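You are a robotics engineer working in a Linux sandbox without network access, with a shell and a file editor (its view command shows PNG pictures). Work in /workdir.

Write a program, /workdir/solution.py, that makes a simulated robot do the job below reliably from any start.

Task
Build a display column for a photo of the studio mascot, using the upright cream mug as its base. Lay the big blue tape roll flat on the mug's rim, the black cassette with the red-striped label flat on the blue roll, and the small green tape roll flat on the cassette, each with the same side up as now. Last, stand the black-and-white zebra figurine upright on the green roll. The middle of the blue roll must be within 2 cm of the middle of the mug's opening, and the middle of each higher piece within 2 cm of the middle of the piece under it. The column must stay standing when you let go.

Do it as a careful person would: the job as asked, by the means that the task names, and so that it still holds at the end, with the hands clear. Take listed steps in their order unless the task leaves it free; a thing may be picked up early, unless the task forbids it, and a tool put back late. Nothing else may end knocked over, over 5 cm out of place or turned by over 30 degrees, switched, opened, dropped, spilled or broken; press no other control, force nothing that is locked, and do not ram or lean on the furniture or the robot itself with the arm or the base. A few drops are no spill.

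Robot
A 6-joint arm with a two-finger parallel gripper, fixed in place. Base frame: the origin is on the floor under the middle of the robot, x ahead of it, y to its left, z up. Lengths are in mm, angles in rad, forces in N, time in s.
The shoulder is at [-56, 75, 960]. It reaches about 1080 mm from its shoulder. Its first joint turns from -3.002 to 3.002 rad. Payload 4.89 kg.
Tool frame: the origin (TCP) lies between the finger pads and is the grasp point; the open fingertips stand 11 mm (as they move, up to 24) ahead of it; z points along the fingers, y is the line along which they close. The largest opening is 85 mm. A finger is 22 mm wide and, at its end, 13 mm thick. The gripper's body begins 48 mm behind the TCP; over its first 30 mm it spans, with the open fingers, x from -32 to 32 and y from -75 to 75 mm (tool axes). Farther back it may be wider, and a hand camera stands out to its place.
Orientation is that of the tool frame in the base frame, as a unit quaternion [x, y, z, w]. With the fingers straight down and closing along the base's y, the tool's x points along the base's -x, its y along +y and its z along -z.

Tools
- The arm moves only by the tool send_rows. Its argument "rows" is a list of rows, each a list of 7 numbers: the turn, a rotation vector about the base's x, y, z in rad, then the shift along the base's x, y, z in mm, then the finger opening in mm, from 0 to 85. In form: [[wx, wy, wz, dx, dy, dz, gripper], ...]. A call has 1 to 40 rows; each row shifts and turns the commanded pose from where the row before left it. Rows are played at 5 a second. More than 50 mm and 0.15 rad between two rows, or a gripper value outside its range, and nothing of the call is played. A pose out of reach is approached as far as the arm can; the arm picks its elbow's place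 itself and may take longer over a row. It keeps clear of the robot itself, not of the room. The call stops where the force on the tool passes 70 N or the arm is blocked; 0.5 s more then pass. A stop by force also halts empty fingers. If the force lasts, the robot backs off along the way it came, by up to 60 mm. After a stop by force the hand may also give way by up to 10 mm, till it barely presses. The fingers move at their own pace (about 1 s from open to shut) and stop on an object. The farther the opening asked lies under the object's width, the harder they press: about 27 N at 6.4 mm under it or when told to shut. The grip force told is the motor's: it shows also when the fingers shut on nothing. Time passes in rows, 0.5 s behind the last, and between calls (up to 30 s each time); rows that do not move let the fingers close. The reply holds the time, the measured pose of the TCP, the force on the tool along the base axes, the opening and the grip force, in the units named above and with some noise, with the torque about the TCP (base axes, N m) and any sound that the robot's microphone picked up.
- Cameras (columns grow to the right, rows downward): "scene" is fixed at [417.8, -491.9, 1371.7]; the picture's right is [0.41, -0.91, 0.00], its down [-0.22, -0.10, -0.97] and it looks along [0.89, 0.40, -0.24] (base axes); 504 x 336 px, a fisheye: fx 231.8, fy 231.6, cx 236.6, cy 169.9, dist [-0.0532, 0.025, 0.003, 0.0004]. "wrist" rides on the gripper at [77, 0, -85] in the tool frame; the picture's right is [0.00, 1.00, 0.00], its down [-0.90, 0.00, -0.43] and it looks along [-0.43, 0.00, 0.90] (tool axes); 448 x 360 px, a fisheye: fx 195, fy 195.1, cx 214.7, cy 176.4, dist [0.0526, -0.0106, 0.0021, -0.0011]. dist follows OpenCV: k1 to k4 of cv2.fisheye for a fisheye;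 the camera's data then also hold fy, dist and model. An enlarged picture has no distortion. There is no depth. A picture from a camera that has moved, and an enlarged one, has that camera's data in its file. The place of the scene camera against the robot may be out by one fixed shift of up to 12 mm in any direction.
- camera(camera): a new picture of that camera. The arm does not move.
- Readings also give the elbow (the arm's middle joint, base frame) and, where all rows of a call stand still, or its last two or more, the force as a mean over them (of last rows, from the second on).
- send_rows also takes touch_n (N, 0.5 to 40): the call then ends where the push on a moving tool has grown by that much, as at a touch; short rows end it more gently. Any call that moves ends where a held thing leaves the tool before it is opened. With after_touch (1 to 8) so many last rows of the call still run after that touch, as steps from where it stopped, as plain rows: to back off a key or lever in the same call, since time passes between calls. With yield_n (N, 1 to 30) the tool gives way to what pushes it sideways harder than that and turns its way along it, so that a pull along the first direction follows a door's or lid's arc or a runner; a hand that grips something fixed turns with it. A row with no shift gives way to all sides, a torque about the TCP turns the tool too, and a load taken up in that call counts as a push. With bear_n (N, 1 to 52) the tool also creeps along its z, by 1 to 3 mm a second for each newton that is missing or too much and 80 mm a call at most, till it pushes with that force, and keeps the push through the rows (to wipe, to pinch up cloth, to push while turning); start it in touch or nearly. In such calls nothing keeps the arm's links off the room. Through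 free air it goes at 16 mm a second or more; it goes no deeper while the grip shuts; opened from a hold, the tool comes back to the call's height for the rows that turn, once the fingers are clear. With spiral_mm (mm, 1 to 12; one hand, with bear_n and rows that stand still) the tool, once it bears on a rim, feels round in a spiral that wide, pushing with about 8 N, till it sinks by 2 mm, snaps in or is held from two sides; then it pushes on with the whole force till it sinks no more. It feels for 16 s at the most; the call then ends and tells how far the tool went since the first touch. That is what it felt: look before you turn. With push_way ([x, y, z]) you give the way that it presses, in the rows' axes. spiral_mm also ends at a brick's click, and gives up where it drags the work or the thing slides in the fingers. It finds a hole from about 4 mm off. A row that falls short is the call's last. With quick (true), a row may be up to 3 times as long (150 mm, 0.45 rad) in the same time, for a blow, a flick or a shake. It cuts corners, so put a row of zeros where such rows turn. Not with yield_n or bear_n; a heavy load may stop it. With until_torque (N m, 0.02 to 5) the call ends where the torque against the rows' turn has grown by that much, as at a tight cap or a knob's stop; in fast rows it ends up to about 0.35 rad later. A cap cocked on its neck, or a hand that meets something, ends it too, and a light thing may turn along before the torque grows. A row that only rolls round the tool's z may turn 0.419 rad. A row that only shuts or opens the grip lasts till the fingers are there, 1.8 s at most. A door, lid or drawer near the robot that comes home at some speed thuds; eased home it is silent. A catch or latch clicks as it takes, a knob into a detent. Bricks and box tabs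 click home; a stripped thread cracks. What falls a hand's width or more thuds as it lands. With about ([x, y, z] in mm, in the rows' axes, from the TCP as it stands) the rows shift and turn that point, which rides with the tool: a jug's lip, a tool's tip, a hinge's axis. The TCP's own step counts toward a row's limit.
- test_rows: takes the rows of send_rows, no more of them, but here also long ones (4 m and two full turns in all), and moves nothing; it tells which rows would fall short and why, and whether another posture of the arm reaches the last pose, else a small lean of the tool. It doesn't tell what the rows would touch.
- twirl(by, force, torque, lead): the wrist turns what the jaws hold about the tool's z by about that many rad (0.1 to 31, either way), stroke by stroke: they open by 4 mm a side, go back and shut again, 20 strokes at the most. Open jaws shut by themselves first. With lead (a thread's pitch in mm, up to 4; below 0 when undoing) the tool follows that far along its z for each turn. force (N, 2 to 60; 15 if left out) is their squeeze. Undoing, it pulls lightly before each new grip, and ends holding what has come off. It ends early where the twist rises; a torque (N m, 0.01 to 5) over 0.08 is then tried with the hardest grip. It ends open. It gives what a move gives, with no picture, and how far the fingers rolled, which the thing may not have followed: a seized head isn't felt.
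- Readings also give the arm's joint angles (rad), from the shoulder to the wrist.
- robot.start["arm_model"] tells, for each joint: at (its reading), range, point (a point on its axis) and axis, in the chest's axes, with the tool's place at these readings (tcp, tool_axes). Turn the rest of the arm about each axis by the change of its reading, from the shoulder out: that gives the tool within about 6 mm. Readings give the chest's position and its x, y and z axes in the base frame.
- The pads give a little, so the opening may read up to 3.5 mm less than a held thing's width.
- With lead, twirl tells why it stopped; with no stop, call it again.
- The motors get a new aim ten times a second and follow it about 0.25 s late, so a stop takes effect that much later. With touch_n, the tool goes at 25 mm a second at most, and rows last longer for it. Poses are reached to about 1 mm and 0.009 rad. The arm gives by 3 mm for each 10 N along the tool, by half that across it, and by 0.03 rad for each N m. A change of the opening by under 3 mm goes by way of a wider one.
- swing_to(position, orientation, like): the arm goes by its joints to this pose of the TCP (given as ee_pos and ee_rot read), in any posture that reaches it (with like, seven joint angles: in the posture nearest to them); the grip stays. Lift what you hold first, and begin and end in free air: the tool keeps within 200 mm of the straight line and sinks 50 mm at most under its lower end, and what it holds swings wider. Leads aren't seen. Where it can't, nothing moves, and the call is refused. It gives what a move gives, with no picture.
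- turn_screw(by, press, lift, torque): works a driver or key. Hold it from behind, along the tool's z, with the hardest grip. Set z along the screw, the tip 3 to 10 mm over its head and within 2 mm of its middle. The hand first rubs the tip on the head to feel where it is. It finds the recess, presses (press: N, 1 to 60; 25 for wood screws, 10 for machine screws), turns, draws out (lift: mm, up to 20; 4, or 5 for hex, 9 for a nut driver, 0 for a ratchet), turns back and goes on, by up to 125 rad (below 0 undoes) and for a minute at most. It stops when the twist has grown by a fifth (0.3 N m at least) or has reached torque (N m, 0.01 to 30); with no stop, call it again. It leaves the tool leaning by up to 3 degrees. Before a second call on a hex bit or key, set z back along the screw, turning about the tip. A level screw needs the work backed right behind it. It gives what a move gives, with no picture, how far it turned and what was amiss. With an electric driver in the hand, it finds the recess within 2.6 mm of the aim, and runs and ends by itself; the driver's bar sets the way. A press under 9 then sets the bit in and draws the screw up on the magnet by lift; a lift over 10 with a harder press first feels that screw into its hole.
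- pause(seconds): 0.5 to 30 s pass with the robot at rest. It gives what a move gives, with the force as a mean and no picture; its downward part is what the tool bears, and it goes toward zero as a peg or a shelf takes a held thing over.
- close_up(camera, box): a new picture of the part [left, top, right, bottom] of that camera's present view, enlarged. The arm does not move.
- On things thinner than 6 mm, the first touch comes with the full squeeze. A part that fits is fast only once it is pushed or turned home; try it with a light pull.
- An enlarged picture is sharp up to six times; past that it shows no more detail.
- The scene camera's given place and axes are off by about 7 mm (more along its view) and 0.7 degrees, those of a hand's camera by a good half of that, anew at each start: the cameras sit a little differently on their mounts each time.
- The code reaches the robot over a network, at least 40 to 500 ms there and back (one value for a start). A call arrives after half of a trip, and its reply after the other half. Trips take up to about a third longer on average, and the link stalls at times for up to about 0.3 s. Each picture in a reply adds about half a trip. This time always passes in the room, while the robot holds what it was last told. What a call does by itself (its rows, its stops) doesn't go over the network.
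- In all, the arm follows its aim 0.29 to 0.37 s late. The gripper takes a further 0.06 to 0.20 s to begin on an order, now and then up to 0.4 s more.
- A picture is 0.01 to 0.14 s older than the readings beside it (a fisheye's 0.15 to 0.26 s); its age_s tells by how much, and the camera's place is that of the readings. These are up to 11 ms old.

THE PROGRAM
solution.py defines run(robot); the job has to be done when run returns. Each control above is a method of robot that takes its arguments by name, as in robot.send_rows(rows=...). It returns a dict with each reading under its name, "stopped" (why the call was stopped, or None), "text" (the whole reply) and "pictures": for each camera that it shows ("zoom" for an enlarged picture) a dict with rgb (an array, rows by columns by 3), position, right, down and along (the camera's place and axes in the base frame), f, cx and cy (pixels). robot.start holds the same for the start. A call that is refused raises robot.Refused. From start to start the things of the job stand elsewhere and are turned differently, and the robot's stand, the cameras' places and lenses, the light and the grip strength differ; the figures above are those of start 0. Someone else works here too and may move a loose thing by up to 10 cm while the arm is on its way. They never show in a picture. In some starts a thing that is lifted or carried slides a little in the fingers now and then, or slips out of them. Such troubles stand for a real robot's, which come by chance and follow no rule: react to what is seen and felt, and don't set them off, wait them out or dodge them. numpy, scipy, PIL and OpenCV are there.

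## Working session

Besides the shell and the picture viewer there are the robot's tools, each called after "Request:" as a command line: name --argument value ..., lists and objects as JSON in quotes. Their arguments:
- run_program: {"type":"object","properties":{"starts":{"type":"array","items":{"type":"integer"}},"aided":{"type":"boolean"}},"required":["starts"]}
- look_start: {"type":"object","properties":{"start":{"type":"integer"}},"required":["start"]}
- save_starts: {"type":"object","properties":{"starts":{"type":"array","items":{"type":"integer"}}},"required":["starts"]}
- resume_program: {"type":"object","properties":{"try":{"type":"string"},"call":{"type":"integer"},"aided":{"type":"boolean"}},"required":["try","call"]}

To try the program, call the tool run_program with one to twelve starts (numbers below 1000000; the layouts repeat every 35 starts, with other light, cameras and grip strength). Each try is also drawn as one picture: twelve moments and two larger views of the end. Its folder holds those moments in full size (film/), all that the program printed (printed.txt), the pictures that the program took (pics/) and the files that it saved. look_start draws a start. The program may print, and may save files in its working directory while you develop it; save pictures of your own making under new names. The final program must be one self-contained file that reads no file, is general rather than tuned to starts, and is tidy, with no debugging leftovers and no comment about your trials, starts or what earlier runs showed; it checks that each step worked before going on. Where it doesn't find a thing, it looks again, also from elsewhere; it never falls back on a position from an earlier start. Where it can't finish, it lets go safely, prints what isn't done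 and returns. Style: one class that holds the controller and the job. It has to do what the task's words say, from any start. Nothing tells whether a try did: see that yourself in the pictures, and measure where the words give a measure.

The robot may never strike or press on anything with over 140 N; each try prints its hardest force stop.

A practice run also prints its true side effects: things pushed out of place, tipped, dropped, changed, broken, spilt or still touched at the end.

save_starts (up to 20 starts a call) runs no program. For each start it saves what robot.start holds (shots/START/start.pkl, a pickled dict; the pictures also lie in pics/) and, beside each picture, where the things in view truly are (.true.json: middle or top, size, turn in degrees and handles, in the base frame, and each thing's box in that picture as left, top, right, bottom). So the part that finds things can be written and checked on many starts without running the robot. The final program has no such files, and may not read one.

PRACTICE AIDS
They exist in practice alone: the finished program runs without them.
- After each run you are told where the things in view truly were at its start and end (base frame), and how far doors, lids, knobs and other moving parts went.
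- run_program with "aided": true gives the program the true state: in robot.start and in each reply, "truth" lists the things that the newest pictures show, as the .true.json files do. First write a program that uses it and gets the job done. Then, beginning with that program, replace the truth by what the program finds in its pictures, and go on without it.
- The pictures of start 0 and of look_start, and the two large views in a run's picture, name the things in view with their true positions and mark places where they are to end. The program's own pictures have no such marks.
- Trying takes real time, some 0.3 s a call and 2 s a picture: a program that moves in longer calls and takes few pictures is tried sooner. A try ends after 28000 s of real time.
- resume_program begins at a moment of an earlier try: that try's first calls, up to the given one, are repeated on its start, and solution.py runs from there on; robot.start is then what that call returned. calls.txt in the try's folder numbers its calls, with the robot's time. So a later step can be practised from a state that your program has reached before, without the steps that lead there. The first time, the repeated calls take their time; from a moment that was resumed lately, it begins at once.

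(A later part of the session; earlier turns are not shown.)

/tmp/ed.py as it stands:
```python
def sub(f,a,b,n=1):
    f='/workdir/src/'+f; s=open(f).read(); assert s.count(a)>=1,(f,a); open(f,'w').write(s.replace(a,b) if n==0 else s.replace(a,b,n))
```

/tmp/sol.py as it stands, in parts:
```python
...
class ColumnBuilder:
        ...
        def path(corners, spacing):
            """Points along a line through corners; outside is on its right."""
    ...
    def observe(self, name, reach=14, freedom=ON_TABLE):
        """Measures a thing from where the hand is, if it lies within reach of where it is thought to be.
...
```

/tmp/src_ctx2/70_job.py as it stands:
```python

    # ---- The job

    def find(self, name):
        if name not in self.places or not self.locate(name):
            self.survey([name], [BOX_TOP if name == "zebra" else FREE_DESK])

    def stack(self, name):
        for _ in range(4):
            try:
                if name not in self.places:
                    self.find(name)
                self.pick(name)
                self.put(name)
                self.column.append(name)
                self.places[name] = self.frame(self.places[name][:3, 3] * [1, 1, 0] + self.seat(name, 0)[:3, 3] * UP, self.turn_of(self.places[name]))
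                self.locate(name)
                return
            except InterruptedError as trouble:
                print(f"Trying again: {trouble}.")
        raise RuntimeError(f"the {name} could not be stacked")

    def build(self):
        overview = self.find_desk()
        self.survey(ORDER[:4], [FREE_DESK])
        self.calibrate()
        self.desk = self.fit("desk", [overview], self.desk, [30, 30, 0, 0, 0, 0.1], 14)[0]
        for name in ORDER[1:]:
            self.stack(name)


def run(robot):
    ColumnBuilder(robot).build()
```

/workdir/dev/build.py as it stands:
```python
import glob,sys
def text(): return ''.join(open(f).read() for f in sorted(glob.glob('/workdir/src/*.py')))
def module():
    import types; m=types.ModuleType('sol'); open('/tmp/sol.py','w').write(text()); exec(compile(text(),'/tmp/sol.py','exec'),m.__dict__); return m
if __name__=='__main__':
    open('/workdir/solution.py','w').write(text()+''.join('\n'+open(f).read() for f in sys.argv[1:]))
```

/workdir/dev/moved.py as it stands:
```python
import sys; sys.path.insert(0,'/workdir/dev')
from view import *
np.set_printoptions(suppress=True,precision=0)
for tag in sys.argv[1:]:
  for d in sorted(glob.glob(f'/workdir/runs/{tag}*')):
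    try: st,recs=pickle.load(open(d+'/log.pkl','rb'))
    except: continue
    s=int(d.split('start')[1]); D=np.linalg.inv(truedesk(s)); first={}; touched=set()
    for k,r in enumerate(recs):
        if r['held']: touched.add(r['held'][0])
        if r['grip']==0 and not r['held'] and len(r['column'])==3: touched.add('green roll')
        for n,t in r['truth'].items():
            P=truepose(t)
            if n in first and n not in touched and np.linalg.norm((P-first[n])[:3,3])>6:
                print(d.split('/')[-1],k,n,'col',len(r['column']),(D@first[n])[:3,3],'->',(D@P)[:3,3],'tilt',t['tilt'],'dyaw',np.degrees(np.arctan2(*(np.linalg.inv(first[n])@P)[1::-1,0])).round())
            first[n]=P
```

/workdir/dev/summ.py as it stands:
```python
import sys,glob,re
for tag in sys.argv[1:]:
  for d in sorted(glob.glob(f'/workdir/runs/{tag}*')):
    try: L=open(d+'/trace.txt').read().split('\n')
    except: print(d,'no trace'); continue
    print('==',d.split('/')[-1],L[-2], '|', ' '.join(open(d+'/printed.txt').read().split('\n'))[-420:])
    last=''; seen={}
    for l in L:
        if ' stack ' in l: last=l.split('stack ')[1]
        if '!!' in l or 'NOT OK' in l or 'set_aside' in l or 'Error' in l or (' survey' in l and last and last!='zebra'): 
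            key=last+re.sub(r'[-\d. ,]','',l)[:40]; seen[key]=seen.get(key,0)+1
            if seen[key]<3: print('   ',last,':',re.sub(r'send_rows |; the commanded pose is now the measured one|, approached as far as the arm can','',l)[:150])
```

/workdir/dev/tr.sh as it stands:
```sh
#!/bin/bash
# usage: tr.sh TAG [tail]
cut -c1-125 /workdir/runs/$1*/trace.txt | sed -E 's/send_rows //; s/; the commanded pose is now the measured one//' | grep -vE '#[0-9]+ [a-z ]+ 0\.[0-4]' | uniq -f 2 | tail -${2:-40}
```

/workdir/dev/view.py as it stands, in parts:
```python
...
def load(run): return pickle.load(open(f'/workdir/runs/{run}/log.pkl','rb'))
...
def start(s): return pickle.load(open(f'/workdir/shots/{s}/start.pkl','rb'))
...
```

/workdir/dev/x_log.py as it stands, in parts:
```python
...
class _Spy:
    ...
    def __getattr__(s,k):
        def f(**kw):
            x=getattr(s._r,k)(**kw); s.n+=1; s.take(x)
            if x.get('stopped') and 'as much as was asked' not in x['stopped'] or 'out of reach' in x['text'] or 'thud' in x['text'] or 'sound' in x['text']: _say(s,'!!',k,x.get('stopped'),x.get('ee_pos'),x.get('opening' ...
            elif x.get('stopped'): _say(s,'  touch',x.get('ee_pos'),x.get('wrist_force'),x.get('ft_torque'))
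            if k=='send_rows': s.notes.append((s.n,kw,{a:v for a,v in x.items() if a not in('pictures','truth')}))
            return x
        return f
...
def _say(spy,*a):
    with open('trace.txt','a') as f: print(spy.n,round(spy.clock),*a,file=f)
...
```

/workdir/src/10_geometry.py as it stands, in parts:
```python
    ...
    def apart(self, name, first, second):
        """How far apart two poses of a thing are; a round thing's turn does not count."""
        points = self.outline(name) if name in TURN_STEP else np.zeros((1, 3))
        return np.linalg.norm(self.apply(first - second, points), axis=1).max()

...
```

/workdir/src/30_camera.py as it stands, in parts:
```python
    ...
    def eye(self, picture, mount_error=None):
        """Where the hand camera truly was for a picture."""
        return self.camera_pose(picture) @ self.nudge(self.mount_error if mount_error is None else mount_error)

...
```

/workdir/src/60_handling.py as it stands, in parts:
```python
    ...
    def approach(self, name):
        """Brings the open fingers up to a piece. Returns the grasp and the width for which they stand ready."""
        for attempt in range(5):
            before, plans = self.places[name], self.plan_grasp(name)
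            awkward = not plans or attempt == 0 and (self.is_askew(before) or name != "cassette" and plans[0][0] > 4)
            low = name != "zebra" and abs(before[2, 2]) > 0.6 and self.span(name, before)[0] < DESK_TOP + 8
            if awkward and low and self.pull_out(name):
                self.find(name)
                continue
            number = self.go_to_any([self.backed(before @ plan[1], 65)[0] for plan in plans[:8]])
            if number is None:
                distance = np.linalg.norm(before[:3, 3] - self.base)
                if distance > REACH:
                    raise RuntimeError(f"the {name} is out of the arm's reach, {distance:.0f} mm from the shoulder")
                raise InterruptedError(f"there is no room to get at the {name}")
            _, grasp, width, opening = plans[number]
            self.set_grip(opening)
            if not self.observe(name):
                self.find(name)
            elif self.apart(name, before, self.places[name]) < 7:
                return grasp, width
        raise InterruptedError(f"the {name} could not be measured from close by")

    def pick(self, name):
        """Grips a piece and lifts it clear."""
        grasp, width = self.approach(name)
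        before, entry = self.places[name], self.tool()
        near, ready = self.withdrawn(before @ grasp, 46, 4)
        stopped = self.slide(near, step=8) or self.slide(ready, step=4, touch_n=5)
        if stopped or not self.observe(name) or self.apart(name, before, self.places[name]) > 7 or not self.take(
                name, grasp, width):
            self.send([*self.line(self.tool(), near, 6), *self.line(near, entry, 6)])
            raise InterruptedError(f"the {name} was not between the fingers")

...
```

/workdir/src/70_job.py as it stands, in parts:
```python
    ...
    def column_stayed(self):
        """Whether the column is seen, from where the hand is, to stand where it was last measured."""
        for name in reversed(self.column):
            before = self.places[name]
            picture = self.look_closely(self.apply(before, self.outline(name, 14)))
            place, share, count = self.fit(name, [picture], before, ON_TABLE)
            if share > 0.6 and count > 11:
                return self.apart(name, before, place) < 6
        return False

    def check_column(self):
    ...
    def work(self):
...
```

Request:
run_program --starts '[15,21,25,26,28,31,33]' --aided true

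```text
start 15: the program ran to its end; ended at 383 s after 169 calls; force stops 0; side effects: none; picture: runs/030_start15/film.png
truly, at the start (base frame, mm): masking tape middle [469.0, 152.0, 812.0], turned 19.0 degrees; mug middle [511.0, -20.0, 847.0], turned 62.0 degrees; cassette middle [585.0, 264.0, 804.0], turned -90.0 degrees; insulating tape middle [707.0, 228.0, 809.0], turned -111.0 degrees; zebra figurine middle [734.0, -565.0, 1056.0], turned -112.0 degrees; controller volume knob middle [647.0, -321.0, 877.0], turned to 100.0 degrees (shut 0.0, open 270.0); computer middle [890.0, -248.0, 1221.0], turned -90.0 degrees; space bar middle [487.0, -256.0, 807.0], slid to -0.0 (shut 0.0, open 2.0); wooden shim middle [745.0, -65.0, 973.0], turned -104.0 degrees
truly, at the end (base frame, mm): masking tape middle [503.0, -36.0, 907.0], turned -7.0 degrees; mug middle [511.0, -20.0, 847.0], turned 62.0 degrees; cassette middle [504.0, -36.0, 924.0], turned -130.0 degrees; insulating tape middle [503.0, -37.0, 938.0], turned -125.0 degrees; zebra figurine middle [504.0, -29.0, 991.0], turned -91.0 degrees; wooden shim middle [745.0, -65.0, 973.0], turned -104.0 degrees
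truly, parts that move: controller volume knob turns from 0 (shut) to 270 (open) degrees: 100 at the start, 100 to 100 on the way, 100 at the end; space bar slides from 0 (shut) to 2 (open) mm: -0 at the start, -0 to -0 on the way, -0 at the end; interface level dial turns from 0 (shut) to 270 (open) degrees: 130 at the start, 130 to 130 on the way, 130 at the end; piano c 2 key turns from 0 (shut) to 3 (open) degrees: -0 at the start, -0 to -0 on the way, -0 at the end; piano d 2 key turns from 0 (shut) to 3 (open) degrees: -0 at the start, -0 to -0 on the way, -0 at the end; piano e 2 key turns from 0 (shut) to 3 (open) degrees: -0 at the start, -0 to -0 on the way, -0 at the end; interface link button slides from 0 (shut) to 2 (open) mm: -0 at the start, -0 to -0 on the way, -0 at the end; interface cut button slides from 0 (shut) to 2 (open) mm: -0 at the start, -0 to -0 on the way, -0 at the end
Trying again: the blue roll was not between the fingers.
The column stands.

start 21: the program ran to its end; ended at 328 s after 167 calls; force stops 0; side effects: none; picture: runs/030_start21/film.png
truly, at the start (base frame, mm): masking tape middle [495.0, -155.0, 812.0], turned 80.0 degrees; mug middle [511.0, -299.0, 847.0], turned 179.0 degrees; cassette middle [588.0, -7.0, 804.0], turned -90.0 degrees; insulating tape middle [793.0, -122.0, 809.0], turned -42.0 degrees; zebra figurine middle [734.0, -865.0, 1056.0], turned -112.0 degrees; pocket tuner middle [761.0, 26.0, 1013.0], turned -59.0 degrees; jack adapter middle [714.0, 100.0, 1000.0], turned -60.0 degrees; jack adapter middle [705.0, 113.0, 1000.0], turned -65.0 degrees; jack adapter middle [692.0, 133.0, 1000.0], turned -58.0 degrees; wooden wedge middle [801.0, -81.0, 1006.0], turned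 -130.0 degrees; concrete block middle [843.0, 69.0, 1018.0], turned -62.0 degrees; recorder record button middle [622.0, 92.0, 875.0], slid to -0.0 (shut 0.0, open 2.0); recorder play button middle [618.0, 110.0, 875.0], slid to -0.0 (shut 0.0, open 2.0); active speaker middle [888.0, 70.0, 1184.0], turned -68.0 degrees; recorder check button middle [614.0, 128.0, 875.0], slid to -0.0 (shut 0.0, open 2.0); recorder new button middle [610.0, 146.0, 875.0], slid to -0.0 (shut 0.0, open 2.0)
truly, at the end (base frame, mm): masking tape middle [529.0, -300.0, 907.0], turned 78.0 degrees; mug middle [511.0, -299.0, 847.0], turned 179.0 degrees; cassette middle [529.0, -300.0, 924.0], turned -140.0 degrees; insulating tape middle [528.0, -300.0, 938.0], turned -65.0 degrees; zebra figurine middle [537.0, -298.0, 991.0], turned -145.0 degrees; jack adapter middle [692.0, 133.0, 1000.0], turned -58.0 degrees; jack adapter middle [705.0, 113.0, 1000.0], turned -65.0 degrees; jack adapter middle [714.0, 100.0, 1000.0], turned -60.0 degrees; passive speaker middle [854.0, 79.0, 1411.0], turned -64.0 degrees; pocket tuner middle [761.0, 26.0, 1013.0], turned -59.0 degrees
truly, parts that move: recorder record button slides from 0 (shut) to 2 (open) mm: -0 at the start, -0 to -0 on the way, -0 at the end; recorder play button slides from 0 (shut) to 2 (open) mm: -0 at the start, -0 to -0 on the way, -0 at the end; recorder check button slides from 0 (shut) to 2 (open) mm: -0 at the start, -0 to -0 on the way, -0 at the end; recorder new button slides from 0 (shut) to 2 (open) mm: -0 at the start, -0 to -0 on the way, -0 at the end; recorder power button slides from 0 (shut) to 2 (open) mm: -0 at the start, -0 to -0 on the way, -0 at the end; interface link button slides from 0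 (shut) to 2 (open) mm: -0 at the start, -0 to -0 on the way, -0 at the end; interface cut button slides from 0 (shut) to 2 (open) mm: -0 at the start, -0 to -0 on the way, -0 at the end; interface 48v button slides from 0 (shut) to 2 (open) mm: -0 at the start, -0 to -0 on the way, -0 at the end
The column stands.

start 25: the program ran to its end; ended at 393 s after 165 calls; force stops 0; side effects: none; picture: runs/030_start25/film.png
truly, at the start (base frame, mm): masking tape middle [192.0, -626.0, 812.0], turned 69.0 degrees; mug middle [9.0, -627.0, 847.0], turned 10.0 degrees; cassette middle [389.0, -631.0, 804.0], turned 180.0 degrees; insulating tape middle [320.0, -911.0, 809.0], turned -172.0 degrees; zebra figurine middle [-515.0, -884.0, 1056.0], turned 158.0 degrees; interface link button middle [71.0, -775.0, 836.0], slid to -0.0 (shut 0.0, open 2.0); piano c 2 key middle [152.0, -592.0, 730.0], turned to -0.0 degrees (shut 0.0, open 3.0); interface cut button middle [71.0, -806.0, 842.0], slid to -0.0 (shut 0.0, open 2.0); interface mute button middle [36.0, -775.0, 836.0], slid to -0.0 (shut 0.0, open 2.0); piano d 2 key middle [128.0, -593.0, 731.0], turned to -0.0 degrees (shut 0.0, open 3.0); piano e 2 key middle [104.0, -592.0, 730.0], turned to -0.0 degrees (shut 0.0, open 3.0); interface phase button middle [35.0, -805.0, 842.0], slid to -0.0 (shut 0.0, open 2.0); interface 48v button middle [70.0, -836.0, 848.0], slid to -0.0 (shut 0.0, open 2.0); interface pad button middle [34.0, -835.0, 848.0], slid to -0.0 (shut 0.0, open 2.0); pocket tuner middle [376.0, -911.0, 1013.0], turned -149.0 degrees; interface level dial middle [-31.0, -788.0, 846.0], turned to 130.0 degrees (shut 0.0, open 270.0)
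truly, at the end (base frame, mm): masking tape middle [-8.0, -630.0, 907.0], turned 128.0 degrees; mug middle [9.0, -627.0, 847.0], turned 10.0 degrees; cassette middle [-9.0, -631.0, 924.0], turned 160.0 degrees; insulating tape middle [-9.0, -629.0, 938.0], turned 163.0 degrees; zebra figurine middle [-6.0, -637.0, 991.0], turned 128.0 degrees
truly, parts that move: interface link button slides from 0 (shut) to 2 (open) mm: -0 at the start, -0 to -0 on the way, -0 at the end; piano c 2 key turns from 0 (shut) to 3 (open) degrees: -0 at the start, -0 to -0 on the way, -0 at the end; interface cut button slides from 0 (shut) to 2 (open) mm: -0 at the start, -0 to -0 on the way, -0 at the end; interface mute button slides from 0 (shut) to 2 (open) mm: -0 at the start, -0 to -0 on the way, -0 at the end; piano d 2 key turns from 0 (shut) to 3 (open) degrees: -0 at the start, -0 to -0 on the way, -0 at the end; piano e 2 key turns from 0 (shut) to 3 (open) degrees: -0 at the start, -0 to -0 on the way, -0 at the end; interface phase button slides from 0 (shut) to 2 (open) mm: -0 at the start, -0 to -0 on the way, -0 at the end; interface 48v button slides from 0 (shut) to 2 (open) mm: -0 at the start, -0 to -0 on the way, -0 at the end
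The column stands.

start 26: the program ran to its end; ended at 274 s after 148 calls; force stops 0; side effects: none; picture: runs/030_start26/film.png
truly, at the start (base frame, mm): masking tape middle [663.0, -23.0, 812.0], turned 137.0 degrees; mug middle [531.0, -128.0, 847.0], turned 179.0 degrees; cassette middle [816.0, 11.0, 804.0], turned -135.0 degrees; insulating tape middle [746.0, -145.0, 809.0], turned -28.0 degrees; zebra figurine middle [331.0, -706.0, 1056.0], turned -157.0 degrees; computer middle [666.0, -593.0, 1221.0], turned -135.0 degrees
truly, at the end (base frame, mm): masking tape middle [549.0, -129.0, 907.0], turned 127.0 degrees; mug middle [531.0, -128.0, 847.0], turned 179.0 degrees; cassette middle [549.0, -130.0, 924.0], turned -150.0 degrees; insulating tape middle [548.0, -130.0, 938.0], turned -38.0 degrees; zebra figurine middle [552.0, -121.0, 991.0], turned -120.0 degrees
truly, parts that move: recorder record button slides from 0 (shut) to 2 (open) mm: -0 at the start, -0 to -0 on the way, -0 at the end; recorder play button slides from 0 (shut) to 2 (open) mm: -0 at the start, -0 to -0 on the way, -0 at the end; recorder check button slides from 0 (shut) to 2 (open) mm: -0 at the start, -0 to -0 on the way, -0 at the end; recorder new button slides from 0 (shut) to 2 (open) mm: -0 at the start, -0 to -0 on the way, -0 at the end; recorder power button slides from 0 (shut) to 2 (open) mm: -0 at the start, -0 to -0 on the way, -0 at the end; interface link button slides from 0 (shut) to 2 (open) mm: -0 at the start, -0 to -0 on the way, -0 at the end; interface cut button slides from 0 (shut) to 2 (open) mm: -0 at the start, -0 to -0 on the way, -0 at the end; interface 48v button slides from 0 (shut) to 2 (open)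 mm: -0 at the start, -0 to -0 on the way, -0 at the end
The column stands.

start 28: the program ran to its end; ended at 287 s after 149 calls; force stops 0; side effects: none; picture: runs/030_start28/film.png
truly, at the start (base frame, mm): masking tape middle [720.0, 24.0, 812.0], turned 115.0 degrees; mug middle [606.0, -86.0, 847.0], turned -76.0 degrees; cassette middle [846.0, 106.0, 804.0], turned -135.0 degrees; insulating tape middle [909.0, 32.0, 809.0], turned 106.0 degrees; zebra figurine middle [367.0, -671.0, 1056.0], turned -157.0 degrees
truly, at the end (base frame, mm): masking tape middle [602.0, -69.0, 907.0], turned 96.0 degrees; mug middle [606.0, -86.0, 847.0], turned -76.0 degrees; cassette middle [601.0, -69.0, 924.0], turned -110.0 degrees; insulating tape middle [600.0, -69.0, 938.0], turned 93.0 degrees; zebra figurine middle [603.0, -62.0, 991.0], turned -110.0 degrees
truly, parts that move: interface level dial turns from 0 (shut) to 270 (open) degrees: 130 at the start, 130 to 130 on the way, 130 at the end; piano c 2 key turns from 0 (shut) to 3 (open) degrees: -0 at the start, -0 to -0 on the way, -0 at the end; piano d 2 key turns from 0 (shut) to 3 (open) degrees: -0 at the start, -0 to -0 on the way, -0 at the end; piano e 2 key turns from 0 (shut) to 3 (open) degrees: -0 at the start, -0 to -0 on the way, -0 at the end; interface link button slides from 0 (shut) to 2 (open) mm: -0 at the start, -0 to -0 on the way, -0 at the end; interface cut button slides from 0 (shut) to 2 (open) mm: -0 at the start, -0 to -0 on the way, -0 at the end; recorder record button slides from 0 (shut) to 2 (open) mm: -0 at the start, -0 to -0 on the way, -0 at the end; interface 48v button slides from 0 (shut) to 2 (open) mm: -0 at the start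, -0 to -0 on the way, -0 at the end
The column stands.

start 31: the program ran to its end; ended at 337 s after 151 calls; force stops 0; side effects: none; picture: runs/030_start31/film.png
truly, at the start (base frame, mm): masking tape middle [651.0, -105.0, 812.0], turned 45.0 degrees; mug middle [589.0, -219.0, 847.0], turned -49.0 degrees; cassette middle [745.0, 64.0, 804.0], turned -135.0 degrees; insulating tape middle [911.0, -82.0, 809.0], turned -15.0 degrees; zebra figurine middle [367.0, -742.0, 1056.0], turned -157.0 degrees
truly, at the end (base frame, mm): masking tape middle [560.0, -150.0, 907.0], turned 28.0 degrees; mug middle [573.0, -163.0, 847.0], turned -46.0 degrees; cassette middle [560.0, -149.0, 924.0], turned -120.0 degrees; insulating tape middle [560.0, -149.0, 938.0], turned -30.0 degrees; zebra figurine middle [562.0, -142.0, 991.0], turned -110.0 degrees
truly, parts that move: interface level dial turns from 0 (shut) to 270 (open) degrees: 130 at the start, 130 to 130 on the way, 130 at the end; piano c 2 key turns from 0 (shut) to 3 (open) degrees: -0 at the start, -0 to -0 on the way, -0 at the end; piano d 2 key turns from 0 (shut) to 3 (open) degrees: -0 at the start, -0 to -0 on the way, -0 at the end; piano e 2 key turns from 0 (shut) to 3 (open) degrees: -0 at the start, -0 to -0 on the way, -0 at the end; interface link button slides from 0 (shut) to 2 (open) mm: -0 at the start, -0 to -0 on the way, -0 at the end; interface cut button slides from 0 (shut) to 2 (open) mm: -0 at the start, -0 to -0 on the way, -0 at the end; recorder record button slides from 0 (shut) to 2 (open) mm: -0 at the start, -0 to -0 on the way, -0 at the end; interface 48v button slides from 0 (shut) to 2 (open) mm: -0 at the start, -0 to -0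 on the way, -0 at the end
The column stands.

start 33: the program ran to its end; ended at 331 s after 165 calls; force stops 0; side effects: none; picture: runs/030_start33/film.png
truly, at the start (base frame, mm): masking tape middle [460.0, -233.0, 812.0], turned -135.0 degrees; mug middle [357.0, -324.0, 847.0], turned 53.0 degrees; cassette middle [593.0, -123.0, 804.0], turned -135.0 degrees; insulating tape middle [713.0, -283.0, 809.0], turned 54.0 degrees; zebra figurine middle [119.0, -918.0, 1056.0], turned -157.0 degrees; jack adapter middle [796.0, -183.0, 1000.0], turned -103.0 degrees
truly, at the end (base frame, mm): masking tape middle [348.0, -338.0, 907.0], turned -145.0 degrees; mug middle [357.0, -324.0, 847.0], turned 52.0 degrees; cassette middle [347.0, -337.0, 924.0], turned -170.0 degrees; insulating tape middle [347.0, -337.0, 938.0], turned 29.0 degrees; zebra figurine middle [354.0, -341.0, 991.0], turned 149.0 degrees
truly, parts that move: interface level dial turns from 0 (shut) to 270 (open) degrees: 130 at the start, 130 to 130 on the way, 130 at the end; piano c 2 key turns from 0 (shut) to 3 (open) degrees: -0 at the start, -0 to -0 on the way, -0 at the end; piano d 2 key turns from 0 (shut) to 3 (open) degrees: -0 at the start, -0 to -0 on the way, -0 at the end; piano e 2 key turns from 0 (shut) to 3 (open) degrees: -0 at the start, -0 to -0 on the way, -0 at the end; interface link button slides from 0 (shut) to 2 (open) mm: -0 at the start, -0 to -0 on the way, -0 at the end; interface cut button slides from 0 (shut) to 2 (open) mm: -0 at the start, -0 to -0 on the way, -0 at the end; interface 48v button slides from 0 (shut) to 2 (open) mm: -0 at the start, -0 to -0 on the way, -0 at the end; interface mute button slides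 from 0 (shut) to 2 (open) mm: -0 at the start, -0 to -0 on the way, -0 at the end
The column stands.
```

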